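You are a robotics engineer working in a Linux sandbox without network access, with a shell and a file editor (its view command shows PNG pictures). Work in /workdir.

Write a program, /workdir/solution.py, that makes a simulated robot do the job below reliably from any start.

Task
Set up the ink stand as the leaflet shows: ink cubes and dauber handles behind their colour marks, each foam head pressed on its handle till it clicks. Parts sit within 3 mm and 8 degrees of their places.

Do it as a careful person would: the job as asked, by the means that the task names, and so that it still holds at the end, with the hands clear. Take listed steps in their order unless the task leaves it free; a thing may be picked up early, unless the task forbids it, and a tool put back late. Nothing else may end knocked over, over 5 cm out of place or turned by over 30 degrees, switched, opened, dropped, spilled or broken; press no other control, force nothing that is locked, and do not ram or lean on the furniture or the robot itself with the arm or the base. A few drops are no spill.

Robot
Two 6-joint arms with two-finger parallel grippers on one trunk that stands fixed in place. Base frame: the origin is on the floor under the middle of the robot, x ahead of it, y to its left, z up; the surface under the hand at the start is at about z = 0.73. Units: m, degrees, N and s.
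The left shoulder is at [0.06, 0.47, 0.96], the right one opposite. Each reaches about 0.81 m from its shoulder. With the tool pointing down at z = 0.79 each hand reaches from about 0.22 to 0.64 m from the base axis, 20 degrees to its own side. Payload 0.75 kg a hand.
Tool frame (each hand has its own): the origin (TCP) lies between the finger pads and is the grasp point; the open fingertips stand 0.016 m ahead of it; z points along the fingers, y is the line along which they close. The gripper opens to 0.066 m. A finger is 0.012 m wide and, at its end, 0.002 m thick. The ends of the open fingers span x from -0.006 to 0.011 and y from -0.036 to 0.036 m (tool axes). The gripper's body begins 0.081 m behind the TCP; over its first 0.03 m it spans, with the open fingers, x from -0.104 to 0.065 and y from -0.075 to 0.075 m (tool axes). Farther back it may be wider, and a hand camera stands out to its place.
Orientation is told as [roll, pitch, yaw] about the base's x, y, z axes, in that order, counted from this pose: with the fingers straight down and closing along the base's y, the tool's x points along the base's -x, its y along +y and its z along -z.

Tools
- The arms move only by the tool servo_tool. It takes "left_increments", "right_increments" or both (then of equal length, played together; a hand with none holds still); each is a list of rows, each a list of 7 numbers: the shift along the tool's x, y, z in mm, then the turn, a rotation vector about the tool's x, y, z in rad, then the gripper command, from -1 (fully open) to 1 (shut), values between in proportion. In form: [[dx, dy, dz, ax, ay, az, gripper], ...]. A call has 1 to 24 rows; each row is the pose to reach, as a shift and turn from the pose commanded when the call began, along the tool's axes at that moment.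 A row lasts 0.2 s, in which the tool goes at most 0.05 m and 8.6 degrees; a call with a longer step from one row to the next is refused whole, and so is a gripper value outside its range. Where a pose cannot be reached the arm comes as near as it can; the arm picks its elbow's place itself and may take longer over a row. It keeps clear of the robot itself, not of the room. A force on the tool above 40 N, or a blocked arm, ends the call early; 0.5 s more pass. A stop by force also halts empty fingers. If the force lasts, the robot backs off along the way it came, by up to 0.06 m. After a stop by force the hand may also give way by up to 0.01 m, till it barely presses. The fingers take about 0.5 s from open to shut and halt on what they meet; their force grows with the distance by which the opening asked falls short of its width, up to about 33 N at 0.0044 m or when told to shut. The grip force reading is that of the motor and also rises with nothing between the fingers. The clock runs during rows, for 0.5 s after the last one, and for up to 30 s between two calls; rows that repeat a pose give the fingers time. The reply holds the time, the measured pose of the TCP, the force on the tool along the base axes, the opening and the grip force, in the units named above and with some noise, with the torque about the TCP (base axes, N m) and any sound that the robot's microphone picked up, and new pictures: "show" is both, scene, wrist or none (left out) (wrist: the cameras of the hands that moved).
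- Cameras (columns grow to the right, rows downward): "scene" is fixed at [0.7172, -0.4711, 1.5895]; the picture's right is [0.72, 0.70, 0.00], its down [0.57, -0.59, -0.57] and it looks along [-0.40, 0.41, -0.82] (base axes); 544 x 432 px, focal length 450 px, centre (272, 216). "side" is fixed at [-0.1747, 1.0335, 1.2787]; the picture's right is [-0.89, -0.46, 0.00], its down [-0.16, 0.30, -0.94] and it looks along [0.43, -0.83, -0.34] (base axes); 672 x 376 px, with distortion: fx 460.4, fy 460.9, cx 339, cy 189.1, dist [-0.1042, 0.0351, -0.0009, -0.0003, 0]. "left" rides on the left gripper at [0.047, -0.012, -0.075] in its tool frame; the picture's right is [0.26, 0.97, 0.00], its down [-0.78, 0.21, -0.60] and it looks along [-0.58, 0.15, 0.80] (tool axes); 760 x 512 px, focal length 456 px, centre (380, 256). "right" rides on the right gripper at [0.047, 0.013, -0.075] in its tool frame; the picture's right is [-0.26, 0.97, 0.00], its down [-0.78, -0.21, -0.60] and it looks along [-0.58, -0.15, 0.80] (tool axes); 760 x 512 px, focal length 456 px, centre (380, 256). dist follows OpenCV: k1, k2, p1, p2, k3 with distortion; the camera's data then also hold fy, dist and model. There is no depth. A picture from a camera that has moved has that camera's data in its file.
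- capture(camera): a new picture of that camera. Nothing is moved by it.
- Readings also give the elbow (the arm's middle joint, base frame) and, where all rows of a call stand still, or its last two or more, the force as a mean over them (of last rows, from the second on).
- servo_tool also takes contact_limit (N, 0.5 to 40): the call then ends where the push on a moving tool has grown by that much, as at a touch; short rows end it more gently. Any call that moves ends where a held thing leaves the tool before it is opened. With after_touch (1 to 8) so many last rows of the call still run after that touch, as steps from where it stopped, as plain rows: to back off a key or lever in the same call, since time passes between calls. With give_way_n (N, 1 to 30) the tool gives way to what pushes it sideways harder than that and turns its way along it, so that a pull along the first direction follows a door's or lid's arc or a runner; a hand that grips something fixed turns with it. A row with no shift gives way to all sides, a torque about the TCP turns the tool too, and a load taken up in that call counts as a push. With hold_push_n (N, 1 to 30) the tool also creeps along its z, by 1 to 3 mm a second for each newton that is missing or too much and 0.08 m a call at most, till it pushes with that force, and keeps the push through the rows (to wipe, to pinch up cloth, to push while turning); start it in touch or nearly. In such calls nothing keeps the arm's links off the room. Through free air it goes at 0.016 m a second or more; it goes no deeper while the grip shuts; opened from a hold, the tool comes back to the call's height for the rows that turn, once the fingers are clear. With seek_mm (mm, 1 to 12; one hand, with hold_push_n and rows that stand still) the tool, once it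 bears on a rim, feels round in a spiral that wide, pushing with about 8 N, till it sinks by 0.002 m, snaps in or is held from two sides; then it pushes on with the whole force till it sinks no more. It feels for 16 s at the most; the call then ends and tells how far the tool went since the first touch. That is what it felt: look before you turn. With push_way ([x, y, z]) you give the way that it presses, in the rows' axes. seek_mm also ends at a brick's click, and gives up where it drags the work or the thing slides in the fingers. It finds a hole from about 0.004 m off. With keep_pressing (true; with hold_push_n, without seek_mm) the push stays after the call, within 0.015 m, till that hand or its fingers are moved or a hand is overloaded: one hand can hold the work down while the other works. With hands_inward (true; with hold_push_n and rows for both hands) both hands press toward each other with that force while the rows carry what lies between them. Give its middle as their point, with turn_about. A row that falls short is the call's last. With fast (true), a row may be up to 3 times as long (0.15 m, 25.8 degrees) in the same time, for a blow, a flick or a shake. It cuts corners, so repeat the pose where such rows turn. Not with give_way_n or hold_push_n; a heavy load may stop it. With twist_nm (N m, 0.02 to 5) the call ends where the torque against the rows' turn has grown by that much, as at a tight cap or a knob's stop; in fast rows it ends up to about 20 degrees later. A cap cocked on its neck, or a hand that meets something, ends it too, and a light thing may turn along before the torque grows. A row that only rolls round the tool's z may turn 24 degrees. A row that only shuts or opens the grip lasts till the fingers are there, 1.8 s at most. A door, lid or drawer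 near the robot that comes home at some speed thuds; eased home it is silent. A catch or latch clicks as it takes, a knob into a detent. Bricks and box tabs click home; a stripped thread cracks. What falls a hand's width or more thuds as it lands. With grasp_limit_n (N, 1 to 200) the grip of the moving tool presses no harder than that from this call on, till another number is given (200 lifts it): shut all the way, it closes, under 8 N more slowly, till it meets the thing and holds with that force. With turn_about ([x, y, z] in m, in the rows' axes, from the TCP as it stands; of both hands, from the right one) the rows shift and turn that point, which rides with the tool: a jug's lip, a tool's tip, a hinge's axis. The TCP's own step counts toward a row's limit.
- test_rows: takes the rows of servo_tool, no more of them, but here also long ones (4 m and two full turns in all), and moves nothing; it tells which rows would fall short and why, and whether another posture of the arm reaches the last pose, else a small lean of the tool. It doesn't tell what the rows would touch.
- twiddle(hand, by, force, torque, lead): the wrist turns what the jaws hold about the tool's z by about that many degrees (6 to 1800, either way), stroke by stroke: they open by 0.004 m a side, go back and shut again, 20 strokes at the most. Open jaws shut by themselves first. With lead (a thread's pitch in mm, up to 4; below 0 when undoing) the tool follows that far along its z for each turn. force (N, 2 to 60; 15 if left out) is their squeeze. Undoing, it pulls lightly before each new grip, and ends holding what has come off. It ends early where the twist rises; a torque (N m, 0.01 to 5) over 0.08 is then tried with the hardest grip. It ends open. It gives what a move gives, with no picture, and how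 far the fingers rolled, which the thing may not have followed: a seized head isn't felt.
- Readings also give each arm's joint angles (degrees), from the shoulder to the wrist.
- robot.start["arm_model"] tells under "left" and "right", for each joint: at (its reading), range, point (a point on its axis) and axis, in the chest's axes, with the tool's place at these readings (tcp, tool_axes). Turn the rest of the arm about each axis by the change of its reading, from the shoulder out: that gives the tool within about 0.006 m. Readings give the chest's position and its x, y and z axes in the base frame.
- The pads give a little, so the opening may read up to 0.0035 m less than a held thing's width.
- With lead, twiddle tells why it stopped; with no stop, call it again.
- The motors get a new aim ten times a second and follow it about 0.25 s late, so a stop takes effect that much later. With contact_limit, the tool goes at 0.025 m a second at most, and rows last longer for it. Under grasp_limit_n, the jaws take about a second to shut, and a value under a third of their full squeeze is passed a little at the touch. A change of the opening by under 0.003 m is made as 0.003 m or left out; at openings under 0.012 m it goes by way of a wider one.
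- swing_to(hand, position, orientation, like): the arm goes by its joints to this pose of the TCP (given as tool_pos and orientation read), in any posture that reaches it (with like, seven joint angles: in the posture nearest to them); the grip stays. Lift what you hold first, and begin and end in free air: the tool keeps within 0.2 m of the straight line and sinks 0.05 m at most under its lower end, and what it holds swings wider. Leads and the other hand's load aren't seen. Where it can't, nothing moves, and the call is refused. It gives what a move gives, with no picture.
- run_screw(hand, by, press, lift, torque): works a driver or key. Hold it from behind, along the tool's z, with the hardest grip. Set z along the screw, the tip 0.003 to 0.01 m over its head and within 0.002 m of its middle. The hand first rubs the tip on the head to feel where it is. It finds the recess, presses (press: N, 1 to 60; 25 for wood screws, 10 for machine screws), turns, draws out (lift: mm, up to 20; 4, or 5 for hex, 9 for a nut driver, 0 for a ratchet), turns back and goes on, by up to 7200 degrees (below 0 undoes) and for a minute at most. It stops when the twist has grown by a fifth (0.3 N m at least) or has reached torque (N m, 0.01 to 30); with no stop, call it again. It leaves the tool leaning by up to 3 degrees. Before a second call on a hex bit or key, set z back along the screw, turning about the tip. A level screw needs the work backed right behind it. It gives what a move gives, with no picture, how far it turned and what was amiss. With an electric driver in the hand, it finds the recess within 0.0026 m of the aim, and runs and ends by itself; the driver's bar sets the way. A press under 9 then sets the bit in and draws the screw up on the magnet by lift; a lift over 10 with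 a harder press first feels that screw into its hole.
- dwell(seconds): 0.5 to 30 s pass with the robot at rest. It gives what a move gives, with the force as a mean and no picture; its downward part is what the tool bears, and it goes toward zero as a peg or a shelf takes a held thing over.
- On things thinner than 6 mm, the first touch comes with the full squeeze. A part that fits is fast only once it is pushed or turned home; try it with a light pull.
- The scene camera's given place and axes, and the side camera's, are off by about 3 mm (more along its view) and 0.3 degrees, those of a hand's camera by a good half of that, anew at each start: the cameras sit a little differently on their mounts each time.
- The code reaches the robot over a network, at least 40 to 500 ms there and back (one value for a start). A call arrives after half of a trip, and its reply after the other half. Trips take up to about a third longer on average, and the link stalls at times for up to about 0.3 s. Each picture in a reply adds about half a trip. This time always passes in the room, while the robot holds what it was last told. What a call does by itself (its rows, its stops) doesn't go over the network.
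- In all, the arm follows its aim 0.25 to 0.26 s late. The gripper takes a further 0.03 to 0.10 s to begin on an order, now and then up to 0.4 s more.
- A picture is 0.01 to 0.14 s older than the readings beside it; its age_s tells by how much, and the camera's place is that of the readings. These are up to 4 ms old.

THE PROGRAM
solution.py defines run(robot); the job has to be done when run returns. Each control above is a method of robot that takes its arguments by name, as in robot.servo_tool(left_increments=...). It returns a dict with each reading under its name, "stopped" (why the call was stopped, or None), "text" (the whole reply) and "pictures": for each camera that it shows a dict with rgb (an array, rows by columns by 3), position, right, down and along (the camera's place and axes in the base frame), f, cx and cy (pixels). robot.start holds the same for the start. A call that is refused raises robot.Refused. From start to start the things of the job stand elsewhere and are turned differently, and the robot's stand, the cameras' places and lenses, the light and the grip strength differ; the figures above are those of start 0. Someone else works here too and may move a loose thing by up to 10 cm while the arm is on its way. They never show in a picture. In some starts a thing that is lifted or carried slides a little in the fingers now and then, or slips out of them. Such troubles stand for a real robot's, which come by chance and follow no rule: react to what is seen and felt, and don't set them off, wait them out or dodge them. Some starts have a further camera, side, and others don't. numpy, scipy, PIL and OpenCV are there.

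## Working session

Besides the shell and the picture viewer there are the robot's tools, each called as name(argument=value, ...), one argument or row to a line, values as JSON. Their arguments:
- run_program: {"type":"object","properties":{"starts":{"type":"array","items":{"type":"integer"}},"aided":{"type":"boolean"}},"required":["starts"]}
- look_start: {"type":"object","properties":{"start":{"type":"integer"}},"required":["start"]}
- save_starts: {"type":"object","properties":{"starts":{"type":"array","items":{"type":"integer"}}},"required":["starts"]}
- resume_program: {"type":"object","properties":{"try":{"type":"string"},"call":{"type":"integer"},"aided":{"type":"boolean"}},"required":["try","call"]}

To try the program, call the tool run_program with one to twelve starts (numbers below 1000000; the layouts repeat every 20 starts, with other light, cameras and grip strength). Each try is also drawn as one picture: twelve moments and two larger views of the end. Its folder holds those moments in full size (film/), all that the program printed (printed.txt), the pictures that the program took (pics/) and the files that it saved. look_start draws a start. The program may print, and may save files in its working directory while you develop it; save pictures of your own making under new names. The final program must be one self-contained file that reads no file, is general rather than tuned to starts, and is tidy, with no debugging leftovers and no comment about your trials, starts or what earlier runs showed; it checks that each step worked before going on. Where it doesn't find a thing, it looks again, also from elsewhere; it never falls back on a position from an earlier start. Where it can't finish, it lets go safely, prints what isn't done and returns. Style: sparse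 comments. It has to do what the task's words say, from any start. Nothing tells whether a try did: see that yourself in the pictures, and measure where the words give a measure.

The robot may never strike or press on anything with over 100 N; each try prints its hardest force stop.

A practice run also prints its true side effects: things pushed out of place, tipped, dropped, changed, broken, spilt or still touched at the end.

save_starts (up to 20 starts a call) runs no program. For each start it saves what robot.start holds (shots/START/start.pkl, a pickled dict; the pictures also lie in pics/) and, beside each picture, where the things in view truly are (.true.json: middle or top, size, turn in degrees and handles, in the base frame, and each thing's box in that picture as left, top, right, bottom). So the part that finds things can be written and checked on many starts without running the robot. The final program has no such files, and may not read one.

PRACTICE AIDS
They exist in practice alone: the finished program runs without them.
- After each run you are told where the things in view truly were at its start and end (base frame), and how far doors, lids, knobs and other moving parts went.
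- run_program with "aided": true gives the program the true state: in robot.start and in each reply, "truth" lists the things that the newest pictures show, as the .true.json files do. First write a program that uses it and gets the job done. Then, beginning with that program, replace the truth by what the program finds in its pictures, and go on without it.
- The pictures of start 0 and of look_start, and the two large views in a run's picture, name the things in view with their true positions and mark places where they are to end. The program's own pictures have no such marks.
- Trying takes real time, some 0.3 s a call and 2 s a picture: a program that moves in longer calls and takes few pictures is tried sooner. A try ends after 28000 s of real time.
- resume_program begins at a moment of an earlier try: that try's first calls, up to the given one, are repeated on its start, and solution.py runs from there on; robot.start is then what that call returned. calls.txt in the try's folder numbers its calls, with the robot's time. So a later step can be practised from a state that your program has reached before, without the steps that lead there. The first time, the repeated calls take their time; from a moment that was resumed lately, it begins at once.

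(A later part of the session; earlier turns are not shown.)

```bash
cd /workdir && cat src/d_hand.py src/e_plan.py
```

```text
# ---------------------------------------------------------------- one arm

OPEN, REACH = 0.066, 0.603


class Trouble(Exception):
    """A step did not work out."""


class Stopped(Trouble):
    """The robot ended a move early."""


def tool_axes(heading, tilt):
    """Fingers down, leant by tilt toward the heading; the camera is on the other side."""
    return rot(EZ * heading) @ rot(-EY * tilt) @ DOWN


class Hand:
    """Moves the true tool pose in the mat's frame, making up for the joints' sag and friction."""
    SAG = np.array([0, 2.45, 1.7, 8, 3, 0]) * DEG  # per metre of lever
    FRICTION = np.array([[0.12, 0.03, 0.1, 0.1, 0.17, 0.2], [0, 1.6, 1.25, 0, 0, 0]]) * DEG
    STIFFNESS = np.array([230, 230, 230, 100, 230, 230])

    def __init__(self, robot, side):
        self.robot, self.side, self.sign = robot, side, 1 if side == 'left' else -1
        self.chain, self.clicked = Chain(robot.start, side), False
        self.read(robot.start)
        self.aim, self.bias, self.grip, self.slack = self.q, np.zeros(6), -1.0, np.eye(4)
        self.cal = Calibration(self.chain, inv(self.chain.fk(self.q)) @ camera_pose(robot.start['pictures'][side]))
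        self.view = self.develop(robot.start)
        # Rows count from the commanded pose, so command one that is known.
        here = {key: list(robot.start[f'{side}_{name}']) for key, name in
                (('position', 'tool_pos'), ('orientation', 'orientation'), ('like', 'joint angles'))}
        with contextlib.suppress(robot.Refused):
            self.read(robot.swing_to(hand=side, **here))

    def __str__(self):
        return f'{self.side} hand'

    def read(self, reply):
        R = Rotation.from_euler('xyz', reply[self.side + '_orientation'], degrees=True).as_matrix() @ DOWN
        q = np.radians(reply[self.side + '_joint angles'])[JOINTS]
        exact = self.chain.ik(pose(reply[self.side + '_tool_pos'], R), q)
        self.q, self.width, self.reply = q if exact is None else exact, reply[self.side + '_width'], reply
        self.clicked |= bool(re.search(r'heard:.*(snap|click)', reply.get('text', '')))

    @property
    def tool(self):
        return self.slack @ self.cal.tool(self.q)

    @property
    def shoulder(self):
        return apply(self.cal.foot(), self.chain.shoulder)

    def stretch(self, T):
        return norm(T[:3, 3] - self.chain.hand_length * T[:3, 2] - self.shoulder)

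    def joints(self, T, near=None):
        """Joint readings at which the tool is at T, or None if that is out of easy reach."""
        if not 0.17 < self.stretch(T) < REACH:
            return None
        if near is None:
            wrist = T[:3, 3] - self.chain.hand_length * T[:3, 2] - self.shoulder
            swing, heading = np.arctan2(wrist[1], wrist[0]), np.arctan2(-T[0, 1], T[1, 1])
            near = np.array([-self.sign * swing, 30 * DEG, 80 * DEG, 0, 60 * DEG, self.sign * wrap(heading - swing)])
        q = self.cal.joints(inv(self.slack) @ T, near)
        if q is None or (q < self.chain.limits[:, 0] + 4 * DEG).any() or (q > self.chain.limits[:, 1] - 4 * DEG).any():
            return None
        return q if q[4] > 14 * DEG and abs(q[3]) < 80 * DEG else None

    def aim_for(self, q, drive):
        """What to command so that the joints, coming from the side that drive tells, stop at q."""
        T, axes, points = self.chain.frames(q)
        lever = np.cross(axes, apply(T, -0.1 * EZ) - points)[:, 2]
        return q + self.SAG * lever - self.bias + drive * (self.FRICTION[0] + self.FRICTION[1] * np.abs(lever))

    def play(self, aims, **options):
        """Command these joint angles, one row each."""
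        for k in range(0, len(aims), 24):
            back = inv(self.chain.fk(self.aim))
            steps = [back @ self.chain.fk(q) for q in aims[k:k + 24]]
            rows = [[*map(float, np.r_[T[:3, 3] / MM, log(T[:3, :3])]), float(self.grip)] for T in steps]
            try:
                self.read(self.robot.servo_tool(**{self.side + '_increments': rows}, **options))
            except self.robot.Refused as refusal:
                raise Trouble(f'a move of the {self} was refused: {refusal}') from None
            self.aim = self.q if self.reply['stopped'] else aims[k:k + 24][-1]
            if self.reply['stopped']:
                raise Stopped(f'the {self} was stopped: {self.reply["stopped"]}')

    def follow(self, corners, pace=0.035, learn=True):
        """Go through these joint readings in rows of at most the pace (m)."""
        corners = np.array([self.q, *corners])
        poses = [self.chain.fk(q) for q in corners]
        gaps = [diff(b, a) for a, b in zip(poses, poses[1:])]
        gaps = [max(norm(d[:3]), 0.33 * norm(d[3:]), 0.2 * np.abs(b - a).max(), 1e-6)
                for d, a, b in zip(gaps, corners, corners[1:])]
        way = np.r_[0, np.cumsum(gaps)]
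        count = int(np.ceil(way[-1] / pace)) + (way[-1] > 0.012) + (way[-1] > 0.06)
        strides = np.minimum(np.minimum(np.arange(1, count + 1), np.arange(count, 0, -1)), 2)
        marks = way[-1] * np.cumsum(strides) / strides.sum()
        path = np.array([np.interp(marks, way, c) for c in corners.T]).T
        aims, stuck, drive = [], self.q, np.zeros(6)
        for q in path:
            moving = np.abs(q - stuck) > 0.04 * DEG
            drive, stuck = np.where(moving, np.sign(q - stuck), drive), np.where(moving, q, stuck)
            aims.append(self.aim_for(q, drive))
        self.play(self.spaced(aims) + aims[-1:])
        if learn:
            self.bias += 0.3 * np.abs(drive) * np.clip(self.q - path[-1], -0.6 * DEG, 0.6 * DEG)

    def spaced(self, aims):
        out = [self.aim]
        for q in aims:
            d = diff(self.chain.fk(q), self.chain.fk(out[-1]))
            count = int(max(norm(d[:3]) / 0.044, norm(d[3:]) / (7.6 * DEG))) + 1
            out += list(np.linspace(out[-1], q, count + 1)[1:])
        return out[1:]

    def within_reach(self, T):
        while self.stretch(T) > REACH - MM:
            T = shifted(T, MM * unit((self.shoulder - T[:3, 3]) * (1, 1, 0)))
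        return T

    def rise(self, T, q, height):
        """Joint readings from T up to the height, drawing in toward the shoulder at the end of the reach."""
        path = [q]
        for z in np.linspace(T[2, 3], height, max(int(np.ceil((height - T[2, 3]) / 0.015)), 0) + 1)[1:]:
            T = self.within_reach(shifted(T, EZ * (z - T[2, 3])))
            q = self.joints(T, q)
            if q is None:
                break
            path.append(q)
        return path

    def lift(self, by):
        self.follow(self.rise(self.tool, self.q, self.tool[2, 3] + by), 0.02, learn=False)

    def move(self, T, pace=0.02, learn=True):
        """Go to T in a straight line."""
        start, path = self.tool, [self.q]
        d = diff(T, start)
        for t in np.linspace(0, 1, int(norm(d[:3]) / 0.02) + 2)[1:]:
            path.append(self.joints(self.within_reach(nudged(start, t * d)), path[-1]))
            if path[-1] is None or self.stretch(T) > REACH + 0.003:
                raise Trouble(f'the {self} cannot reach')
        self.follow(path[1:], pace, learn)

    def settle(self, T, tolerance, points=np.zeros((1, 3)), tries=4):
        """Go to T till the points (tool frame) are within the tolerance sideways, and thrice that in height."""
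        for _ in range(tries):
            self.move(T)
            trace('  settle', mm((apply(self.tool, points) - apply(T, points)).mean(0)), deg(diff(self.tool, T)[3:]))  #D
            if norm((apply(T, points) - apply(self.tool, points)) * (1, 1, 0.33), axis=1).max() < tolerance:
                return

    def press(self, T, force):
        """Aim beyond T by as much as the soft joints need to push down there with this force."""
        q = self.joints(self.within_reach(T), self.q)
        if q is None:
            raise Trouble(f'the {self} cannot reach')
        aim = self.aim_for(q, 0) - force * self.chain.jacobian(q)[1][2] / self.STIFFNESS
        self.play(self.spaced([(aim + self.aim) / 2, aim]) + [aim])

    def set_width(self, width):
        self.grip = 1 - 2 * np.clip(width, 0, OPEN) / OPEN
        self.play([self.aim] * 3)

    def develop(self, reply):
        view = View(reply['pictures'][self.side], None)
        view.q = self.q
        view.side = self.side  #D
        view.hidden = finger_mask(view, self.cal.mount(), self.width, 14 if self.cal.count < 8 else 11)
        self.cal.locate(view, self.q)
        return view

    def look(self):
        self.play([self.aim], show='wrist')
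        self.view = self.develop(self.reply)
        self.trust(self.view)
        return self.view

    def trust(self, view):
        self.slack = view.T @ inv(self.cal.tool(self.q) @ self.cal.mount())


# ---------------------------------------------------------------- planning grasps and ways

def lattice(*spans, step):
    return np.array(list(itertools.product(*(np.linspace(a, b, int((b - a) / step + 1.99)) for a, b in spans))))


# The gripper's body is a cross: the finger rail, a block ahead of it and the camera's stalk behind.
BODY = MM * np.vstack([lattice((-32, 32), (-75, 75), (-79, -79), step=10),
                       lattice((-112, 60), (-26, 26), (-86, -86), step=10),
                       lattice((-120, 45), (-45, 45), (-115, -115), step=22)])
CAMERA = MM * lattice((-12, 12), (-12, 12), (-20, 0), step=11)


@functools.lru_cache
def hand_points(hand, width):
    """Points on the hand in its tool frame, with the room that each should have."""
    d = np.arange(0, 97, 4.0)
    x0, x1, y = np.maximum(-6 - 0.36 * d, -30), np.minimum(11 + 0.27 * d, 30), np.minimum(2 + 0.36 * d, 26)
    fingers = MM * np.vstack([np.c_[x0 + s * (x1 - x0), side * (width / MM / 2 + t * y), 16 - d] for side in (-1, 1)
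                              for s, t in ((0, 0), (1, 0), (0, 1), (0.33, 1), (0.67, 1), (1, 1))])
    P = np.vstack([fingers, BODY, apply(hand.cal.nominal_mount, CAMERA)])
    return P, np.clip(-0.06 * P[:, 2], 0, 0.005)


@functools.cache
def load_points(shape):
    P = np.vstack([c + lattice(*zip(-h, h), step=0.011) for c, h in zip(shape.centres, shape.halves)])
    return P[shape.distance(P) < 0.002]


def clearance(P, things, most=0.025):
    d, low, high = np.full(P.shape[:-1], most), P.reshape(-1, 3).min(0) - most, P.reshape(-1, 3).max(0) + most
    for thing in things:
        corners = thing.corners
        if (corners.max(0) > low).all() and (corners.min(0) < high).all():
            d = np.minimum(d, thing.distance(P, most))
    return d


def twins(shape, T):
    """Poses of the shape that look like T."""
    return [T @ flat_pose(0, 0, 0, a) for a in np.arange(0, 2 * np.pi - 1e-6, shape.period or 20 * DEG)]


def nearest_twin(shape, T, to):
    turn = yaw_of(inv(T) @ to)
    return T @ flat_pose(0, 0, 0, turn - (wrap(turn, shape.period) if shape.period else 0))


@dataclass
class Hold:
    """How a shape is taken and put in (mm)."""
    point: tuple  # where the pads go
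    depth: float  # how far the fingertips reach past that point
    width: float
    gaps: tuple  # opening beyond the width, when taking and when letting go
    entry: float  # how deep it goes into its place
    shifts: tuple = (0,)
    headings: tuple = (0,)


HOLDS = {
    BASE: Hold((0, POCKET_Y, 22.5), 3, 12.4, (16, 14), 0, headings=(90, 270)),
    RAIL: Hold((0, 0, 7), 4.5, 32, (24, 16), PIN_TOP - POST, shifts=(0, -25, 25, -50, 50, -75, 75, -100, 100)),
    HANDLE: Hold((0, 0, 64), 9, 24, (24, 12), POST + RAIL_HEIGHT - FLOOR),
    HEAD: Hold((0, 0, 7), 4.5, 26.8, (24, 10), PEG_TOP - COLLAR),
    CUBE: Hold((0, 0, 17), 6, 32, (22, 8), DECK - FLOOR)}
TILTS = (0, 8, -8, 15, -15, 21, -22, 26, -30, 30, 34, 38)
APPROACH = 0.04


@dataclass
class Plan:
    hand: Hand
    grasp: np.ndarray  # the tool in the thing's frame
    width: float
    start: np.ndarray  # the thing where it is taken
    end: np.ndarray  # and where it is put
    cost: float


@functools.cache
def grasps(shape):
    """Tool poses in the shape's frame, each with its cost."""
    hold, found = HOLDS[shape], []
    for tilt, shift, heading in itertools.product(TILTS, hold.shifts, hold.headings):
        grasp = pose(MM * np.add(hold.point, (shift, 0, 0)), tool_axes(heading * DEG, tilt * DEG))
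        grasp = grasp @ pose(MM * np.array([-2.5, 0, hold.depth - 16]))
        if hold.depth < 7:
            grasp = shifted(grasp, EZ * MM * (8.5 * abs(np.sin(tilt * DEG)) - hold.depth * (1 - np.cos(tilt * DEG))))
        found.append(((tilt / 20) ** 2 + (shift / 65) ** 2, grasp))
    return sorted(found, key=lambda g: g[0])


def pose_cost(hand, scene, thing, poses, width):
    """Cost of passing these tool poses around the thing; infinite if out of reach or too tight."""
    stretch = max(hand.stretch(T) for T in poses)
    q = hand.joints(poses[0]) if stretch < REACH - 0.005 else None
    if q is None or abs(q[5]) > 160 * DEG or any(hand.joints(T, q) is None for T in poses[1:]):
        return np.inf
    P, margin = hand_points(hand, width)
    W, body = np.array([apply(T, P) for T in poses]), P[:, 2] < -0.045
    room = min((scene.clearance(W, [thing]) - margin).min(), (clearance(W[0, body], [thing]) - margin[body]).min(),
               W[0, body, 2].min() - 0.005)
    if room < 0.001:
        return np.inf
    return (max(0.012 - room, 0) / 0.007) ** 2 + (max(stretch - REACH + 0.025, 0) / 0.025) ** 2 + (q[5] / 3) ** 2


def take_cost(hand, scene, thing, grasp, T):
    """The cost of taking the thing at T, and the opening to do it with."""
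    hold, tool, best = HOLDS[thing.shape], T @ grasp, (np.inf, 0)
    poses = [tool, tool @ pose(-EZ * APPROACH), shifted(tool, EZ * 0.04)]
    for share, extra in ((1, 0), (0.6, 1.5), (0.35, 4)):
        if extra < best[0]:
            width = (hold.width + share * hold.gaps[0]) * MM
            best = min(best, (extra + pose_cost(hand, scene.without(thing), Thing(thing.shape, T), poses, width), width))
    return best


def put_cost(hand, scene, thing, grasp, T):
    hold, tool = HOLDS[thing.shape], T @ grasp
    poses = [tool, shifted(tool, EZ * (hold.entry * MM + 0.015))]
    return pose_cost(hand, scene.without(thing), Thing(thing.shape, T), poses, (hold.width + hold.gaps[1]) * MM)


def plan_move(hands, scene, thing, start, goal, limit=np.inf):
    """The cheapest way for one hand to take the thing at the start and put it at the goal."""
    best = None
    for (cost, grasp), hand in itertools.product(grasps(thing.shape), hands):
        if cost >= limit:
            break
        puts = [(put_cost(hand, scene, thing, grasp, T), T) for T in twins(thing.shape, goal)]
        puts = [put for put in puts if cost + put[0] < limit]
        for T in twins(thing.shape, start) if puts else []:
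            take, width = take_cost(hand, scene, thing, grasp, T)
            for put, end in puts:
                total = cost + take + put + (yaw_of(end @ inv(T)) / (1.0 if thing.shape.period else 2.5)) ** 2
                if total < limit:
                    limit, best = total, Plan(hand, grasp, width, T, end, total)
    return best


def free_spots(scene, thing, step=0.03):
    """Upright poses on the mat with room all round."""
    (low, high), yaw = scene.bounds, yaw_of(scene.base.T)
    spots = [flat_pose(x, y, 0, yaw + turn) for x, y in lattice(*zip(low + 0.018, high - 0.018), step=step)
             for turn in ((0, 45 * DEG) if thing.shape is CUBE else (0,))]
    W = np.array([apply(T, load_points(thing.shape)) for T in spots])
    inside = ((W[..., :2] > low - 0.003) & (W[..., :2] < high + 0.003)).all((1, 2))
    return list(itertools.compress(spots, inside & (scene.clearance(W, [thing]).min(1) > 0.02)))


def plan_relay(hands, scene, thing, goal, limit):
    """The first of two moves by way of a free spot on the mat."""
    def strain(hand, T):
        return max(hand.stretch(pose(T[:3, 3], DOWN)) - 0.54, 0)

    best, spots = None, free_spots(scene, thing)
    for first, second in itertools.product(hands, repeat=2):
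        ranked = sorted(spots, key=lambda T: strain(first, T) ** 2 + strain(second, T) ** 2
                        + 0.01 * (norm((T - thing.T)[:2, 3]) ** 2 + norm((T - goal)[:2, 3]) ** 2))
        for spot in ranked[:6]:
            plan = plan_move([first], scene, thing, thing.T, spot, limit)
            rest = plan and plan_move([second], scene, thing, spot, goal, limit - plan.cost)
            if rest:
                best, limit = plan, plan.cost + rest.cost
    return best


def plan_put(hand, scene, thing, grasp, goals):
    """Of these goals and their twins, the one that suits this hold best."""
    here = hand.tool @ inv(grasp)
    ends = [T for goal in goals for T in twins(thing.shape, goal)]
    costs = [put_cost(hand, scene, thing, grasp, T) + norm(diff(T, here) * (5, 5, 5, 0.7, 0.7, 0.7)) ** 2 for T in ends]
    return ends[np.argmin(costs)] if ends and min(costs) < np.inf else None


def plan_drag(hands, scene):
    """A short shift of the base, if that makes its places much easier to reach."""
    def effort(T):
        other = copy.copy(scene)
        other.things = [Thing(BASE, T)]
        parts = [Thing(shape, None, colour) for shape in (HEAD, CUBE) for colour in range(6)]
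        other.things += [Thing(HEAD, other.place_of(part)) for part in parts[:6]]
        total = 0
        for part in parts:
            goal, best = other.place_of(part), 20
            clear = other.without(other.things[1 + part.colour]) if part.shape is HEAD else other
            for (cost, grasp), hand in itertools.product(grasps(part.shape), hands):
                if cost < best:
                    best = min(best, cost + min(put_cost(hand, clear, part, grasp, T) for T in twins(part.shape, goal)))
            total += max(best - 2, 0)
        return total

    base, best = scene.base, None
    rails = [t for t in scene.things if t.shape is RAIL and not t.seated]
    limit = effort(base.T) - 4
    trace('effort', round(limit + 4, 1))  #D
    for length, way in itertools.product((0.025, 0.042), np.arange(90, 271, 45) * DEG) if limit > 0 else []:
        goal = pose(scene.home + rot(EZ * way) @ EX * length, base.T[:3, :3])
        W = apply(goal, load_points(BASE))
        if scene.clearance(W, scene.stand).min() > 0.01 and clearance(W, rails, 0.04).min() > 0.028:
            total = effort(goal)
            plan = total < limit and plan_move(hands, scene, base, base.T, goal)
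            trace('  drag', mm(length), deg(way), round(total, 1), plan and round(plan.cost, 1))  #D
            if plan:
                best, limit = plan, total
    return best


def plan_way(hand, scene, goal, load=None):
    """Joint readings that lead up, across and down to the goal, as low as is safe."""
    P, margin = hand_points(hand, hand.width)
    if load is not None:
        L = apply(inv(hand.tool) @ load.T, load_points(load.shape))
        P, margin = np.vstack([P, L]), np.r_[margin, np.zeros(len(L))]
    here, last, best = hand.tool, hand.joints(goal), (0.003, None)
    if last is None:
        raise Trouble(f'the {hand} cannot reach')
    for height in min(here[2, 3], goal[2, 3]) + np.arange(0, 0.2, 0.01):
        up, down = hand.rise(here, hand.q, height), hand.rise(goal, last, height)
        count = int(np.abs(up[-1] - down[-1]).max() / (2 * DEG)) + 2
        across = np.linspace(up[-1], down[-1], count)
        poses = [hand.slack @ hand.cal.tool(q) for q in across]
        W = np.array([apply(T, P) for T in poses])
        way = np.r_[0, np.cumsum(norm(np.diff(W, axis=0), axis=-1).max(1))]
        wanted = np.clip(0.004 + 0.2 * np.minimum(way, way[-1] - way + 0.02), 0, 0.012)
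        room = np.minimum(scene.clearance(W, [load]), W[..., 2]) - margin
        room = (room.min(1) - wanted).min() + 0.012
        if room > best[0]:
            best = room, [*up[1:], *across[1:-1], *down[::-1]]
        if room >= 0.012:
            break
    if best[1] is None:
        raise Trouble(f'the {hand} finds no free way')
    trace('  way', hand, 'height', mm(height), 'room', mm(best[0]))  #D
    return best[1]
```

```bash
cd /workdir && cat src/f_scene.py; cat dev/overlay.py; cat dev/lib.py dev/sh.py
```

```text
# ---------------------------------------------------------------- what is where

STAGES = [[(RAIL, None)]] + [[(shape, colour) for colour in range(6)] for shape in (HANDLE, HEAD, CUBE)]


class Scene:
    def __init__(self):
        self.things, self.clues = [], []
        self.bounds = self.home = None

    def get(self, shape, colour=None):
        return next((t for t in self.things if t.shape is shape and t.colour == colour), None)

    @property
    def base(self):
        return self.get(BASE)

    @property
    def stand(self):
        return [t for t in self.things if t.seated or t.shape is BASE]

    def without(self, thing):
        other = copy.copy(self)
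        other.things = [t for t in self.things if t is not thing]
        return other

    def place_of(self, thing):
        if thing.shape is RAIL:
            return self.base.T @ pose(MM * np.array([0, RAIL_Y, POST]))
        y, z = {HANDLE: (RAIL_Y, FLOOR), HEAD: (RAIL_Y, FLOOR + COLLAR), CUBE: (POCKET_Y, FLOOR)}[thing.shape]
        return self.base.T @ pose(MM * np.array([SLOTS[thing.colour], y, z]))

    def taker(self, thing):
        """The part that the thing goes into or onto."""
        return {HANDLE: self.get(RAIL), HEAD: self.get(HANDLE, thing.colour)}.get(thing.shape, self.base)

    def ready(self, thing):
        return self.taker(thing) in self.stand

    def move_base(self, T):
        change = T @ inv(self.base.T)
        for thing in self.stand:
            thing.T = change @ thing.T

    def clearance(self, P, spared=()):
        """Distance to the things, to the robot's stand, and to the leaflet and whatever stands beside the mat."""
        d = clearance(P, [t for t in self.things if t not in spared])
        x, y, z = np.moveaxis(P, -1, 0)
        d = np.minimum(d, np.maximum(x - 0.19, z - 0.1))
        if self.bounds is not None:
            (_, right), (far, left) = self.bounds
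            d = np.minimum(d, 0.87 * (far + 0.045 + 0.55 * z - x))
            d = np.minimum(d, np.maximum(np.minimum(y - right, left - y) + 0.075, z - 0.085))
        return d

    def name_colours(self, shape):
        """Share out the colours that are still open among the loose parts of this shape."""
        parts = [t for t in self.things if t.shape is shape and not t.seated]
        colours = sorted(set(range(6)) - {t.colour for t in self.things if t.shape is shape and t.seated})
        misfit = np.array([[3 if p.paint is None else min(hue_misfit(p.paint, k), 20) for k in colours] for p in parts])
        for part in parts:
            part.colour = None
        if parts and colours:
            pairs = list(zip(*linear_sum_assignment(misfit + [[6 * (1 - p.score)] for p in parts])))
            for i, k in pairs:
                if misfit[i, k] < 2.5:
                    parts[i].colour = colours[k]
            if all(self.get(shape, k) for k in colours):
                self.things = [t for t in self.things if t not in parts or t.colour is not None]

    def missing(self):
        return [key for key in itertools.chain(*STAGES) if self.get(*key) is None]

    def find(self, views, area):
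        """Add the missing things that these views show, in their places or loose in the area."""
        self.things = [t for t in self.things if t.colour is not None or t.shape in (BASE, RAIL)]
        for shape, colour in self.missing():
            thing = Thing(shape, np.eye(4), colour)
            if self.ready(thing) and self.sight_seated(thing, views):
                self.things.append(thing)
        if self.get(RAIL) is None:
            self.things += filter(None, [find_rail(views, self.things)])
        rests = [rest for rest in UPRIGHT if any(shape is rest[0] for shape, _ in self.missing())]
        self.things += find_parts(views, self.things, rests, area, 8 + len(self.missing()))
        for shape in (HANDLE, HEAD, CUBE):
            self.name_colours(shape)

    def sight_base(self, view):
        """Follow the base, and correct the camera's height and lean by it; False if it is not where it was."""
        seen, others = copy.copy(self.base), self.without(self.base).things
        if len(visible_edges(seen, view, others)[0]) < 70:
            return True
        quality, _ = fit(seen, [view], others, stiffness((0.6, 0.6, 0.4), (0.12, 0.12, 0.15)), 0.002)
        if quality < 0.66:
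            other = copy.copy(self.base)
            search(other, [view], others, square(0.009, 0.001), np.arange(-3, 3.1, 0.5) * DEG, 2.5)
            better, _ = fit(other, [view], others, stiffness((4, 4, 0.4), (0.12, 0.12, 1.5)), 0.002)
            if better > max(quality + 0.1, 0.58):
                quality, seen = better, other
        trace('  base', round(quality, 2), mm(diff(seen.T, self.base.T)[:3]), deg(diff(seen.T, self.base.T)[3:]), view.locked)  #D
        if quality > 0.5:
            level = flat_pose(*seen.T[:2, 3], 0, yaw_of(seen.T))
            view.T = level @ inv(seen.T) @ view.T
            self.move_base(level)
        return quality > 0.38

    def sight_seated(self, thing, views):
        """Whether the views show the thing in its place; if so, it is noted there."""
        goal = nearest_twin(thing.shape, self.place_of(thing), thing.T)
        seen, others = Thing(thing.shape, goal), self.without(thing).things
        views = facing(views, seen.middle, -150)
        quality, count = fit(seen, views, others, stiffness(1.5, (1, 1, 1 if thing.shape.period else 0)), 0.003)
        off, tint = diff(seen.T, goal), None if thing.shape is RAIL else paint(seen, views, others)
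        if quality > 0.3 or len(views) < 2: trace('seated', thing, round(quality, 2), count, mm(off[:3]), deg(off[3:]), None if tint is None else (int(np.angle(tint) / DEG % 360), round(abs(tint), 2)))  #D
        if (quality < 0.42 or count < 20 or norm(off[:2]) > 0.0028 or norm(off[3:]) > 5 * DEG
                or abs(off[2]) > (0.0045 if thing.shape is HEAD else 0.0022)
                or tint is not None and (abs(tint) < 0.12 or hue_misfit(tint, thing.colour) > 6)):
            return False
        thing.T, thing.seated, thing.proud = shifted(goal, off[:3] * (0.7, 0.7, 0)), True, off[2]
        return True

    def revise(self, view, spared=()):
        """Forget the things that should be plain in the view and are not; gives where they were."""
        gone = []
        for thing in self.things:
            if thing.shape is BASE or thing in spared or not facing([view], thing.middle, -150):
                continue
            others = self.without(thing).things
            count = len(visible_edges(thing, view, others)[0])
            share = count / max(len(visible_edges(thing, view, others if thing.seated else [], unhidden)[0]), 1)
            if count < 40 or share < (0.25 if thing.shape is RAIL else 0.6) or unit(view.eye - thing.middle)[2] < 0.5:
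                continue
            seen = copy.copy(thing)
            quality, _ = fit(seen, [view], others, stiffness((2, 2, 0), (0, 0, 3)), 0.003)
            if quality < 0.45: trace('  doubt', thing, round(quality, 2), count, mm(diff(seen.T, thing.T)[:2]))  #D
            if quality < 0.3:
                gone.append(thing)
        for thing in gone:
            self.forget(thing)
        return gone

    def forget(self, thing):
        self.things = self.without(thing).things
        self.clues.append(thing.middle)


# ---- development overlay
import pickle, os, time
np.set_printoptions(precision=2, suppress=True, linewidth=220, legacy='1.25')
CALLS = [0]; SHOWN = [0]; T0 = time.time(); PLAYS = []
def mm(x): return np.round(np.asarray(x) * 1e3, 1)
def deg(x): return np.round(np.asarray(x) / DEG, 1)
def trace(*a):
    with open('trace.txt', 'a') as f: print(f'{CALLS[0]:4d} {time.time() - T0:4.0f}', *a, file=f)
def show(view, things):
    im = view.rgb[:, :, ::-1].copy()
    cs, _ = cv2.findContours(view.hidden.astype('u1'), cv2.RETR_LIST, cv2.CHAIN_APPROX_NONE)
    cv2.drawContours(im, cs, -1, (255, 0, 255), 1)
    for t in things:
        P, D = visible_edges(t, view, things)
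        for u in view.project(apply(t.T, P)):
            cv2.circle(im, tuple((u * 16).astype(int)), 18, (255, 255, 0) if t.shape is not BASE else (255, 0, 0), -1, cv2.LINE_AA, 4)
    cv2.putText(im, str(CALLS[0]), (5, 500), 0, 0.8, (0, 255, 0), 2)
    cv2.imwrite(f'o{CALLS[0]:04d}.jpg', im, [cv2.IMWRITE_JPEG_QUALITY, 88])
    pickle.dump(dict(T=view.T, f=view.f, centre=view.centre, hidden=np.packbits(view.hidden), png=cv2.imencode('.png', view.rgb)[1],
                     things=[(t.shape.name, t.T, t.colour, t.seated) for t in things], q=getattr(view, 'q', None), side=getattr(view, 'side', None)), open(f'o{CALLS[0]:04d}.pkl', 'wb'))
SHAPES = {s.name: s for s in (BASE, RAIL, HANDLE, HEAD, CUBE)}
class _P(pickle.Pickler):
    def persistent_id(self, o):
        if isinstance(o, Shape): return 'shape:' + o.name
        if isinstance(o, _Spy): return 'robot:'
        if isinstance(o, type) and globals().get(o.__name__) is o and o.__module__ == __name__: return 'class:' + o.__name__
def checkpoint(job):
    with open(f'state{CALLS[0]}.pkl', 'wb') as f: _P(f).dump(job)
    trace('checkpoint', CALLS[0])
def resumed(job, robot):
    path = '/workdir/dev/RESUME'
    if not os.path.exists(path): return job
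    name = open(path).read().strip()
    class U(pickle.Unpickler):
        def persistent_load(self, k):
            kind, n = k.split(':')
            return SHAPES[n] if kind == 'shape' else robot if kind == 'robot' else globals()[n]
    CALLS[0] = int(name.split('state')[-1][:-4])
    return U(open('/workdir/' + name, 'rb')).load()
class _Spy:
    def __init__(self, robot): self._r = robot
    def __getattr__(self, k):
        v = getattr(self._r, k)
        if k in ('start', 'Refused'): return v
        def call(*a, **kw):
            CALLS[0] += 1
            r = v(*a, **kw)
            if r.get('stopped'): trace('STOP', r['stopped'])
            heard = [l for l in r['text'].split('\n') if 'sound' in l or 'heard' in l]
            if heard: trace('SOUND', heard)
            return r
        return call
_follow = Hand.follow
def _f(self, corners, *a, **k):
    q0, sag = self.q, self.bias.copy()
    _follow(self, corners, *a, **k)
    with open('moves.pkl', 'ab') as f: pickle.dump((CALLS[0], self.side, q0, np.array(corners), self.aim, self.q, sag, self.reply[self.side + '_ft_force']), f)
Hand.follow = _f
if os.path.exists('/workdir/dev/RESUME'):
    _init = Hand.__init__
    Hand.__init__ = lambda self, robot, side: None
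_run = run
def run(robot):
    _run(_Spy(robot))
import pickle,sys,time,glob,json
for _f in sorted(glob.glob('/workdir/src/*.py')): exec(compile(open(_f).read(),_f,'exec'))
np.set_printoptions(precision=3, suppress=True, linewidth=200)
def draw(view,things,scale=1,im=None,crop=None):
    im=cv2.resize(view.rgb[:,:,::-1],None,fx=scale,fy=scale,interpolation=cv2.INTER_CUBIC)
    cs,_=cv2.findContours(cv2.resize(view.hidden.astype('u1'),None,fx=scale,fy=scale,interpolation=0),cv2.RETR_LIST,cv2.CHAIN_APPROX_NONE)
    cv2.drawContours(im,cs,-1,(255,0,255),1)
    for t in things:
        P,D=visible_edges(t,view,things)
        for u in view.project(apply(t.T,P)):
            cv2.circle(im,tuple(((u+0.5)*scale*16-8).astype(int)),int(16*max(0.7,scale/3)),(255,255,0) if t.shape is not BASE else (255,0,0),-1,cv2.LINE_AA,4)
    if crop is not None:
        c=((view.project(crop[0])+0.5)*scale).astype(int); r=int(crop[1]*scale)
        im=cv2.copyMakeBorder(im,2*r,2*r,2*r,2*r,0); c=np.clip(c,-r,[760*scale+r,512*scale+r]).astype(int)
        im=im[c[1]+r:c[1]+3*r,c[0]+r:c[0]+3*r]
    return im
def sheet(ims,n,name='v/a.png'):
    ims=list(ims); h=max(i.shape[0] for i in ims); w=max(i.shape[1] for i in ims)
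    ims=[cv2.copyMakeBorder(i,0,h-i.shape[0],0,w-i.shape[1],0) for i in ims]
    while len(ims)%n: ims.append(np.zeros_like(ims[0]))
    cv2.imwrite('/workdir/'+name,np.vstack([np.hstack(ims[k:k+n]) for k in range(0,len(ims),n)]))
SHAPES={s.name:s for s in (BASE,RAIL,HANDLE,HEAD,CUBE)}
def trace(*a): pass
def show(*a): pass
def mm(x): return np.round(np.asarray(x)*1e3,1)
def deg(x): return np.round(np.asarray(x)/DEG,1)
def shot(run,k):
    d=pickle.load(open(glob.glob(f'/workdir/runs/{run}*')[0]+f'/o{k:04d}.pkl','rb'))
    v=View(dict(rgb=cv2.imdecode(d['png'],1),f=d['f'],cx=d['centre'][0]+.5,cy=d['centre'][1]+.5),d['T'])
    v.hidden=np.unpackbits(d['hidden']).reshape(v.hidden.shape)>0; v.q,v.side,v.locked=d['q'],d['side'],True
    things=[]
    for n,T,c,s in d['things']: t=Thing(SHAPES[n],T,c); t.seated=s; things.append(t)
    return v,things
def moves(path):
    f=open(path,'rb'); out=[]
    while True:
        try: out.append(pickle.load(f))
        except EOFError: return out
# sheet of overlay pictures: sh.py run n calls...
exec(open('dev/lib.py').read())
d=glob.glob('runs/'+sys.argv[1]+'*')[0]
sheet([cv2.imread(f'{d}/o{int(k):04d}.jpg') for k in sys.argv[3:]],int(sys.argv[2]))
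```

```bash
cd /workdir && cat src/g_job.py
```

```text
# ---------------------------------------------------------------- the job

class Job:
    def __init__(self, robot):
        self.hands = [Hand(robot, side) for side in ('left', 'right')]
        self.scene, self.area = Scene(), None
        self.hand = self.load = self.held = None  # the hand at work, what it holds, and that in its tool frame
        self.pressed, self.tries = set(), collections.Counter()

    # ---- moving and looking

    def park(self, hand):
        goal = pose((0.3, hand.sign * 0.44, 0.27), tool_axes(-hand.sign * 10 * DEG, 0))
        hand.follow(plan_way(hand, self.scene, goal))

    def use(self, hand):
        for other in self.hands:
            if other is not hand and self.hand in (None, other):
                self.park(other)
        self.hand = hand

    def travel(self, goal):
        self.carry()
        self.hand.follow(plan_way(self.hand, self.scene, goal, self.load), 0.025 if self.load else 0.04)

    def carry(self):
        if self.load:
            self.load.T = self.hand.tool @ self.held

    def look(self):
        view = self.hand.look()
        self.carry()
        view.sound = self.scene.base is None or self.scene.sight_base(view)
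        self.hand.trust(view)
        self.carry()
        return view

    def explore(self, hands, cells, views, steepest=1.0):
        """One more picture of the cells, from where the views so far show them least."""
        def covered(view):
            slope = unit(view.eye - cells)[:, 2]
            return view.sees(view.project(cells), 25) * np.clip(4 * slope - 2.4, 0, 1) * (slope <= steepest)

        need, options = np.prod([np.ones(len(cells))] + [1 - 0.7 * covered(view) for view in views], 0), []
        for hand in hands:
            mount = hand.cal.mount()
            for x, y, heading, tilt in itertools.product(np.arange(0.28, 0.53, 0.06), np.arange(-0.06, 0.45, 0.06),
                                                         (-75, -40, -5, 30), (-18, 3, 20)):
                T = pose((x, hand.sign * y, 0.21), tool_axes(hand.sign * heading * DEG, tilt * DEG))
                if hand.stretch(T) < REACH - 0.012:
                    view = hand.view.at(T @ mount)
                    fresh = np.clip(min([norm(view.eye - v.eye) for v in views] + [1]) / 0.08, 0.01, 1)
                    options.append((covered(view) @ need * fresh * (1.5 if hand is self.hand else 1), hand, T))
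        hand, T = next((hand, T) for _, hand, T in sorted(options, key=lambda o: -o[0]) if hand.joints(T) is not None)
        self.use(hand)
        self.travel(T)
        return self.look()

    def survey(self):
        """Calibrate both arms on the mat, give them one frame by way of the base, and find everything."""
        views, bases = [], []
        for hand in self.hands:
            side = sorted((-0.05 - hand.sign * 0.06, -0.05 + hand.sign * 0.4))
            cells, own, base = lattice((0.26, 0.64), side, (0.02, 0.02), step=0.02), [], None
            while base is None:
                if len(own) == 16:
                    raise Trouble('the base was not found')
                own.append(self.explore([hand], cells, own))
                if len(own) >= 6 and hand.cal.count >= 4:
                    for view in own:
                        hand.cal.locate(view, view.q, learn=False)
                    base = find_base([view for view in own if view.locked])
            bases.append(base)
            shift = np.round((bases[0].T - base.T)[:3, 3] / GRID) * GRID
            hand.cal.x[6:9] += shift
            hand.slack = np.eye(4)
            views += [view.at(shifted(view.T, shift)) for view in own if view.locked]
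        fit(bases[0], views, [])
        self.scene.things.append(bases[0])
        x, y, _ = self.scene.home = bases[0].T[:3, 3]
        self.area = np.array([(max(x - 0.27, 0.2), x + 0.17), (y - 0.5, y + 0.5)])
        self.scene.find(views, self.area)
        self.hunt(self.area, views, 12)
        corners = np.vstack([thing.corners[:, :2] for thing in self.scene.things])
        self.scene.bounds = corners.min(0), corners.max(0)
        trace('survey', ' '.join(f'{t}:{t.T[0, 3] * 1e3:.0f},{t.T[1, 3] * 1e3:.0f}' for t in self.scene.things))  #D

    def wanted(self):
        return [key for key in self.scene.missing() if self.tries[key] < TRIES]

    def hunt(self, area, views, most):
        """Take further pictures of the area till nothing is missing."""
        for k in range(most):
            if not self.wanted():
                return
            trace('missing', [(s.name, c) for s, c in self.scene.missing()])  #D
            unnamed = [t.middle for t in self.scene.things if t.colour is None and t.shape not in (BASE, RAIL)]
            cells = (np.array(unnamed), views, 0.9) if unnamed and k % 3 < 2 else (self.cells(area), views)
            views.append(self.explore(self.free_hands(), *cells))
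            self.scene.find(views, area)
            show(views[-1], self.scene.things)  #D

    def cells(self, area):
        return lattice(*area, (0.02, 0.02), step=0.02)

    def free_hands(self):
        return [self.hand] if self.load else self.hands

    def around(self, points, span):
        low, high = np.min(points, 0)[:2] - span, np.max(points, 0)[:2] + span
        return np.clip(np.c_[low, high], self.area[:, :1], self.area[:, 1:])

    def review(self):
        """Bring the scene up to date about the spots where something went wrong."""
        scene, views = self.scene, []
        for _ in range(2):
            views.append(self.explore(self.free_hands(), self.cells(self.around(scene.clues, 0.08)), views))
        if not all(view.sound for view in views):
            self.refind_base(views)
        for view in views:
            scene.revise(view, [self.load])
        area = self.around(scene.clues, 0.135)
        scene.find(views, area)
        show(views[-1], scene.things)  #D
        self.hunt(area, views, 4)
        self.hunt(self.area, views, 10)
        scene.clues.clear()
        for key in self.wanted():
            self.tries[key] += TRIES // 2

    def refind_base(self, views):
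        for _ in range(6):
            views.append(self.explore(self.free_hands(), self.cells(self.around(self.scene.base.corners, 0.03)), views))
            base = find_base([view for view in views if view.locked])
            if base is not None:
                trace('base found again', mm(diff(base.T, self.scene.base.T)[:3]), deg(diff(base.T, self.scene.base.T)[5]))  #D
                return self.scene.move_base(base.T)
        raise Trouble('the base was not found')

    # ---- handling

    def holding(self, thing):
        return abs(self.hand.width - HOLDS[thing.shape].width * MM + 0.001) < 0.004

    def pick(self, thing, plan):
        hand, hold, scene = plan.hand, HOLDS[thing.shape], self.scene
        trace('PLAN', thing, hand, round(plan.cost, 2), 'tilt', deg(np.arcsin(plan.grasp[0, 2])), mm(plan.grasp[:3, 3]), mm(plan.width), 'to', mm(plan.end[:3, 3]))  #D
        self.use(hand)
        hand.set_width(plan.width)
        twin, before = inv(thing.T) @ plan.start, plan.start @ plan.grasp @ pose(-EZ * APPROACH)
        self.travel(before)
        view = self.look()
        if thing.shape is not BASE:
            self.sight_target(thing, view)
        if scene.revise(view, [thing]) or norm(diff(thing.T @ twin, plan.start) * (1, 1, 1, 0.05, 0.05, 0.05)) > 0.006:
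            raise Trouble('something has been moved')
        thing.T = thing.T @ twin
        tool = thing.T @ plan.grasp
        hand.settle(tool @ pose(-EZ * 0.018), 0.0025, tries=3)
        hand.settle(shifted(tool, EZ * 0.003), 0.0015, tries=2)
        hand.settle(tool, 0.0009, tries=3)
        hand.set_width(0)
        trace('shut', hand.width, hand.reply[hand.side + '_grip_force'])  #D
        if not self.holding(thing):
            scene.clues.append(thing.middle)
            raise Trouble(f'the {thing} is not in the fingers')
        held = inv(hand.tool) @ thing.T
        self.load, self.held = thing, shifted(held, -EY * apply(held, MM * np.array(hold.point))[1])

    def sight_target(self, thing, view):
        others, best = self.scene.without(thing).things, (0, None)
        loose = stiffness((3, 3, 0), (0, 0, 6 if thing.shape.period else 0))
        for span in (0.002, 0.014):
            seen = copy.copy(thing)
            search(seen, [view], others, square(span, 0.001), width=2)
            quality, count = fit(seen, [view], others, loose)
            best = max(best, (quality, seen.T), key=lambda b: b[0])
            trace('target', thing, round(quality, 2), count, mm(diff(seen.T, thing.T)[:3]), view.locked)  #D
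            if quality > 0.58:
                break
        show(view, self.scene.things)  #D
        if best[0] < 0.45:
            self.scene.forget(thing)
            raise Trouble(f'the {thing} is not where it was')
        thing.T = best[1]

    def sight_load(self, view):
        """Measure how the load sits in the fingers; it may have slid or turned between them."""
        thing, tool, best = self.load, self.hand.tool, (0, None)
        others, axes = self.scene.without(thing).things, tool[:3, :3]
        for far in (False, True):
            seen = copy.copy(thing)
            if far:
                turns = np.arange(-24, 25, 3) * DEG if thing.shape is not RAIL else np.arange(-12, 13, 1) * DEG
                search(seen, [view], others, square(0.016, 0.00125)[:, [0, 2, 1]] @ axes.T, turns, 3, axes[:, 1])
            loose = stiffness((1.5, 0.6, 1.5), (0.8, 1.5, 0.8 + 1.2 * bool(thing.shape.period)), axes, (tool - seen.T)[:3, 3])
            quality, count = fit(seen, [view], others, loose, 0.003)
            best = max(best, (quality - 0.08 * far, seen.T), key=lambda b: b[0])
            trace('load', thing, round(quality, 2), count, mm(diff(seen.T, thing.T)[:3] @ axes), deg(diff(seen.T, thing.T)[3:] @ axes), mm(apply(inv(tool) @ seen.T, MM * np.array(HOLDS[thing.shape].point))))  #D
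            if quality > 0.6:
                break
        if best[0] < 0.35 or not self.holding(thing):
            show(view, self.scene.things)  #D
            raise Trouble(f'the {thing} has slipped')
        thing.T, self.held = best[1], inv(tool) @ best[1]

    def sight_place(self, view):
        """Where the load has to go, by the part that takes it."""
        scene, thing = self.scene, self.load
        taker, goal = scene.taker(thing), scene.place_of(thing)
        if not view.sound:
            raise Trouble('the base is not where it was')
        if taker is scene.base:
            return goal
        home = nearest_twin(taker.shape, scene.place_of(taker), taker.T)
        seen = Thing(taker.shape, shifted(home, 0.5 * (taker.T - home)[:3, 3]))
        quality, count = fit(seen, [view], scene.without(taker).things, stiffness((0.6, 0.6, 0), (0, 0, 0.2 * (taker.shape is RAIL))), 0.002)
        trace('taker', taker, round(quality, 2), count, mm(diff(seen.T, home)[:3]), deg(diff(seen.T, home)[5]))  #D
        if count > 25 and quality < 0.25:
            raise Trouble(f'the {taker} is not where it was')
        return seen.T @ inv(home) @ goal

    def over(self, goal, height):
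        """The tool pose that has the load this high over the goal, leant a little at the end of the reach."""
        T = shifted(goal, EZ * height)
        lean = np.r_[0, 0, 0, unit(np.cross(EZ, self.hand.shoulder - T[:3, 3])) * 0.25 * DEG]
        for _ in range(10):
            if self.hand.stretch(T @ inv(self.held)) > REACH - 0.003:
                T = nudged(T, lean)
        return T @ inv(self.held)

    def suiting(self, goals):
        goal = plan_put(self.hand, self.scene, self.load, inv(self.held), goals)
        if goal is None:
            raise Trouble(f'the {self.load} cannot be put there as it is held')
        return goal

    def insert(self, goal):
        """Put the load into its place."""
        hand, thing = self.hand, self.load
        rim = HOLDS[thing.shape].entry * MM
        self.travel(self.over(goal, rim + 0.013))
        for _ in range(5):
            before, view = self.held, self.look()
            self.sight_load(view)
            goal = nearest_twin(thing.shape, self.sight_place(view), goal)
            show(view, self.scene.things)  #D
            if norm(diff(self.held, before) * (1, 1, 1, 0.07, 0.07, 0.07)) > 0.004:
                goal = self.suiting([goal])
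                self.travel(self.over(goal, rim + 0.013))
                continue
            tips = apply(self.held, MM * np.outer(PINS if thing.shape is RAIL else [0], EX))
            hand.settle(self.over(goal, rim + 0.006), 0.0014, tips)
            hand.settle(self.over(goal, rim + 0.002), 0.0008, tips)
            hand.clicked = False
            with contextlib.suppress(Stopped):
                self.lower(goal, rim)
                if thing.shape is HEAD:
                    self.push(self.over(goal, 0.002), (6, 10, 14))
            view = self.look()
            self.sight_load(view)
            off = diff(thing.T, goal)
            trace('in?', mm(off[:3]), deg(off[3:]), hand.clicked)  #D
            show(view, self.scene.things)  #D
            if thing.shape is HEAD and hand.clicked:
                self.pressed.add(thing.colour)
                return
            if off[2] < {HEAD: 0.0042, CUBE: 0.0035}.get(thing.shape, 0.005) and norm(off[:2]) < 0.0025:
                return
            hand.lift(rim + 0.011 - off[2])
        raise Trouble(f'the {thing} does not go in')

    def lower(self, goal, rim):
        for depth in [d for d in (0.001, 0.004, 0.009, 0.019) if d < rim - 0.001] + [rim]:
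            self.hand.move(self.over(goal, rim - depth), learn=False)
            self.carry()
            trace('  lower', mm(depth), mm((self.load.T - goal)[:3, 3]), np.round(self.hand.reply[self.hand.side + '_ft_force']))  #D
            if (self.load.T - goal)[2, 3] > rim - depth + 0.005:
                return

    def push(self, T, forces):
        """Press down at T harder and harder, till it clicks or the hand slides off."""
        hand = self.hand
        for force in forces:
            heard = hand.clicked
            hand.press(T, force)
            off = (hand.tool - T)[:3, 3]
            trace('  press', force, mm(off), np.round(hand.reply[hand.side + '_ft_force']), hand.clicked)  #D
            if heard or norm(off[:2]) > 0.005 or off[2] < -0.006:
                break
        hand.press(hand.tool, 0)

    def release(self):
        """Let go, draw back and look."""
        thing, hand = self.load, self.hand
        self.carry()
        self.load = None
        hand.set_width(hand.width + HOLDS[thing.shape].gaps[1] * MM)
        hand.lift(thing.corners[:, 2].max() + 0.03 - hand.tool[2, 3])
        return self.look()

    def put_down(self, spot):
        """Stand the load on the mat."""
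        hand, thing = self.hand, self.load
        self.travel(self.over(spot, 0.012))
        self.sight_load(self.look())
        hand.settle(self.over(spot, 0.005), 0.002, self.held[None, :3, 3], 2)
        for height in (0, -0.001, -0.003):
            hand.move(self.over(spot, height), learn=False)
            self.carry()
            if thing.T[2, 3] < 0.0012:
                break
        self.held = inv(hand.tool) @ flat_pose(*thing.T[:2, 3], 0, yaw_of(thing.T))
        self.sight_target(thing, self.release())

    def drag(self):
        """Draw the base a little nearer where its places are hard to reach."""
        plan, base = plan_drag(self.hands, self.scene), self.scene.base
        if plan is not None:
            self.pick(base, plan)
            self.load = None
            start = self.hand.tool
            self.hand.move(shifted(start, (plan.end - base.T)[:3, 3]), 0.005, learn=False)
            moved = self.hand.tool @ self.held
            self.scene.move_base(flat_pose(*moved[:2, 3], 0, yaw_of(moved)))
            trace('dragged', mm(diff(moved, plan.end)[:3]), deg(diff(moved, plan.end)[3:]))  #D
            self.hand.set_width(plan.width)
            self.hand.lift(0.06)
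            view = self.look()
            show(view, self.scene.things)  #D
            if not view.sound:
                raise Trouble('the base is not where it should be')

    def press_head(self, head):
        """Press a head that sits on its peg home with the shut fingertips."""
        options = []
        for hand, tilt, T in itertools.product(self.hands, TILTS, twins(HEAD, head.T)):
            grasp = pose(EZ * 0.024, tool_axes(0, tilt * DEG)) @ pose(-MM * np.array([3 + np.clip(0.6 * tilt, -5, 5), 0, 16]))
            poses = [T @ grasp, shifted(T @ grasp, EZ * 0.02)]
            cost = (tilt / 20) ** 2 + (hand is not self.hand) + norm(diff(poses[0], hand.tool)[3:]) ** 2 / 6
            options.append((cost + pose_cost(hand, self.scene.without(head), head, poses, 0.0), hand, inv(head.T) @ poses[0]))
        cost, hand, grasp = min(options, key=lambda o: o[0])
        if cost == np.inf:
            raise Trouble(f'the {head} cannot be pressed')
        self.use(hand)
        self.travel(shifted(head.T @ grasp, EZ * 0.018))
        self.check_seated(head, self.look())
        T = shifted(head.T @ grasp, EZ * head.proud)
        hand.set_width(0)
        hand.settle(shifted(T, EZ * 0.004), 0.0012)
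        hand.clicked = False
        with contextlib.suppress(Stopped):
            self.push(T, (6, 12, 17, 22, 26, 30, 34))
        hand.lift(0.022)
        hand.set_width(0.04)
        self.check_seated(head, self.look())
        if hand.clicked or head.proud < 0.0008:
            self.pressed.add(head.colour)

    def check_seated(self, thing, view):
        seated = self.scene.sight_seated(thing, [view])
        show(view, self.scene.things)  #D
        if not seated:
            self.scene.forget(thing)
            raise Trouble(f'the {thing} is not seen in its place')

    def install(self, thing):
        """Put the thing in its place, or else where the next move can."""
        scene, goal = self.scene, self.scene.place_of(thing)
        if not thing.seated:
            plan, relay = plan_move(self.hands, scene, thing, thing.T, goal), None
            if plan is None or plan.cost > 6:
                relay = plan_relay(self.hands, scene, thing, goal, plan.cost - 2 if plan else np.inf)
            if not (plan or relay):
                return
            self.pick(thing, relay or plan)
            if relay:
                return self.put_down(relay.end)
            self.insert(plan.end)
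            self.check_seated(thing, self.release())
        if thing.shape is HEAD and thing.colour not in self.pressed:
            self.press_head(thing)

    def recover(self):
        """Get the hand free and the scene up to date."""
        hand, scene = self.hand, self.scene
        scene.clues.append(hand.tool[:3, 3])
        if self.load and not self.holding(self.load):
            self.carry()
            scene.forget(self.load)
            self.load = None
        if not self.load:
            hand.set_width(max(hand.width + 0.006, 0.034))
        hand.lift(0.05)
        self.review()
        if self.load:
            spots = sorted(free_spots(scene, self.load), key=lambda T: norm((T - hand.tool)[:2, 3]))
            self.put_down(self.suiting(spots[:40]))

    def attempt(self, step, *args):
        try:
            return step(*args)
        except Trouble as trouble:
            print(trouble)
            trace('TROUBLE', trouble)  #D
        for _ in range(3):
            try:
                return self.recover()
            except Trouble as trouble:
                print(trouble)
                trace('TROUBLE', trouble)  #D
        raise Trouble('the hand could not be freed')

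    # ---- the order of work

    def done(self, key):
        thing = self.scene.get(*key)
        return thing is not None and thing.seated and (thing.shape is not HEAD or thing.colour in self.pressed)

    def next_step(self):
        for stage in STAGES:
            keys = [key for key in stage if not self.done(key) and self.tries[key] < TRIES
                    and self.scene.ready(Thing(key[0], None, key[1]))]
            if keys:
                return min(keys, key=lambda key: self.tries[key])
        return None

    def inspect(self):
        """Look the whole stand over, and take up again whatever is not in its place."""
        scene, views = self.scene, []
        parts = [thing for thing in scene.things if thing.seated]
        for _ in range(4 if parts else 0):
            views.append(self.explore(self.hands, np.array([thing.middle for thing in parts]), views, 0.93))
            show(views[-1], scene.things)  #D
        for thing in parts:
            if not scene.sight_seated(thing, views):
                scene.forget(thing)
                self.tries[thing.shape, thing.colour] += 1
        if scene.clues:
            raise Trouble('not everything is seen in its place')

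    def work(self):
        if self.scene.base is None:
            self.survey()
        for _ in range(3):
            while key := self.next_step():
                checkpoint(self)  #D
                if key[0] in (RAIL, HANDLE) and not any(self.tries[other] for other in STAGES[key[0] is HANDLE]):
                    self.attempt(self.drag)
                self.tries[key] += 1
                thing = self.scene.get(*key)
                self.attempt(self.install, thing) if thing else self.attempt(self.recover)
            self.attempt(self.inspect)
            if not self.next_step():
                break

    def finish(self):
        if self.load:
            with contextlib.suppress(Trouble):
                self.release()
        for hand in self.hands:
            with contextlib.suppress(Trouble):
                self.park(hand)
        undone = [str(Thing(shape, None, colour)) for shape, colour in itertools.chain(*STAGES) if not self.done((shape, colour))]
        print('Not done: ' + ', '.join(undone) if undone else 'The ink stand is set up.')


TRIES = 8


def run(robot):
    job = Job(robot)
    job = resumed(job, robot)  #D
    try:
        job.work()
    except Trouble as trouble:
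        print('Giving up:', trouble)
    job.finish()
```

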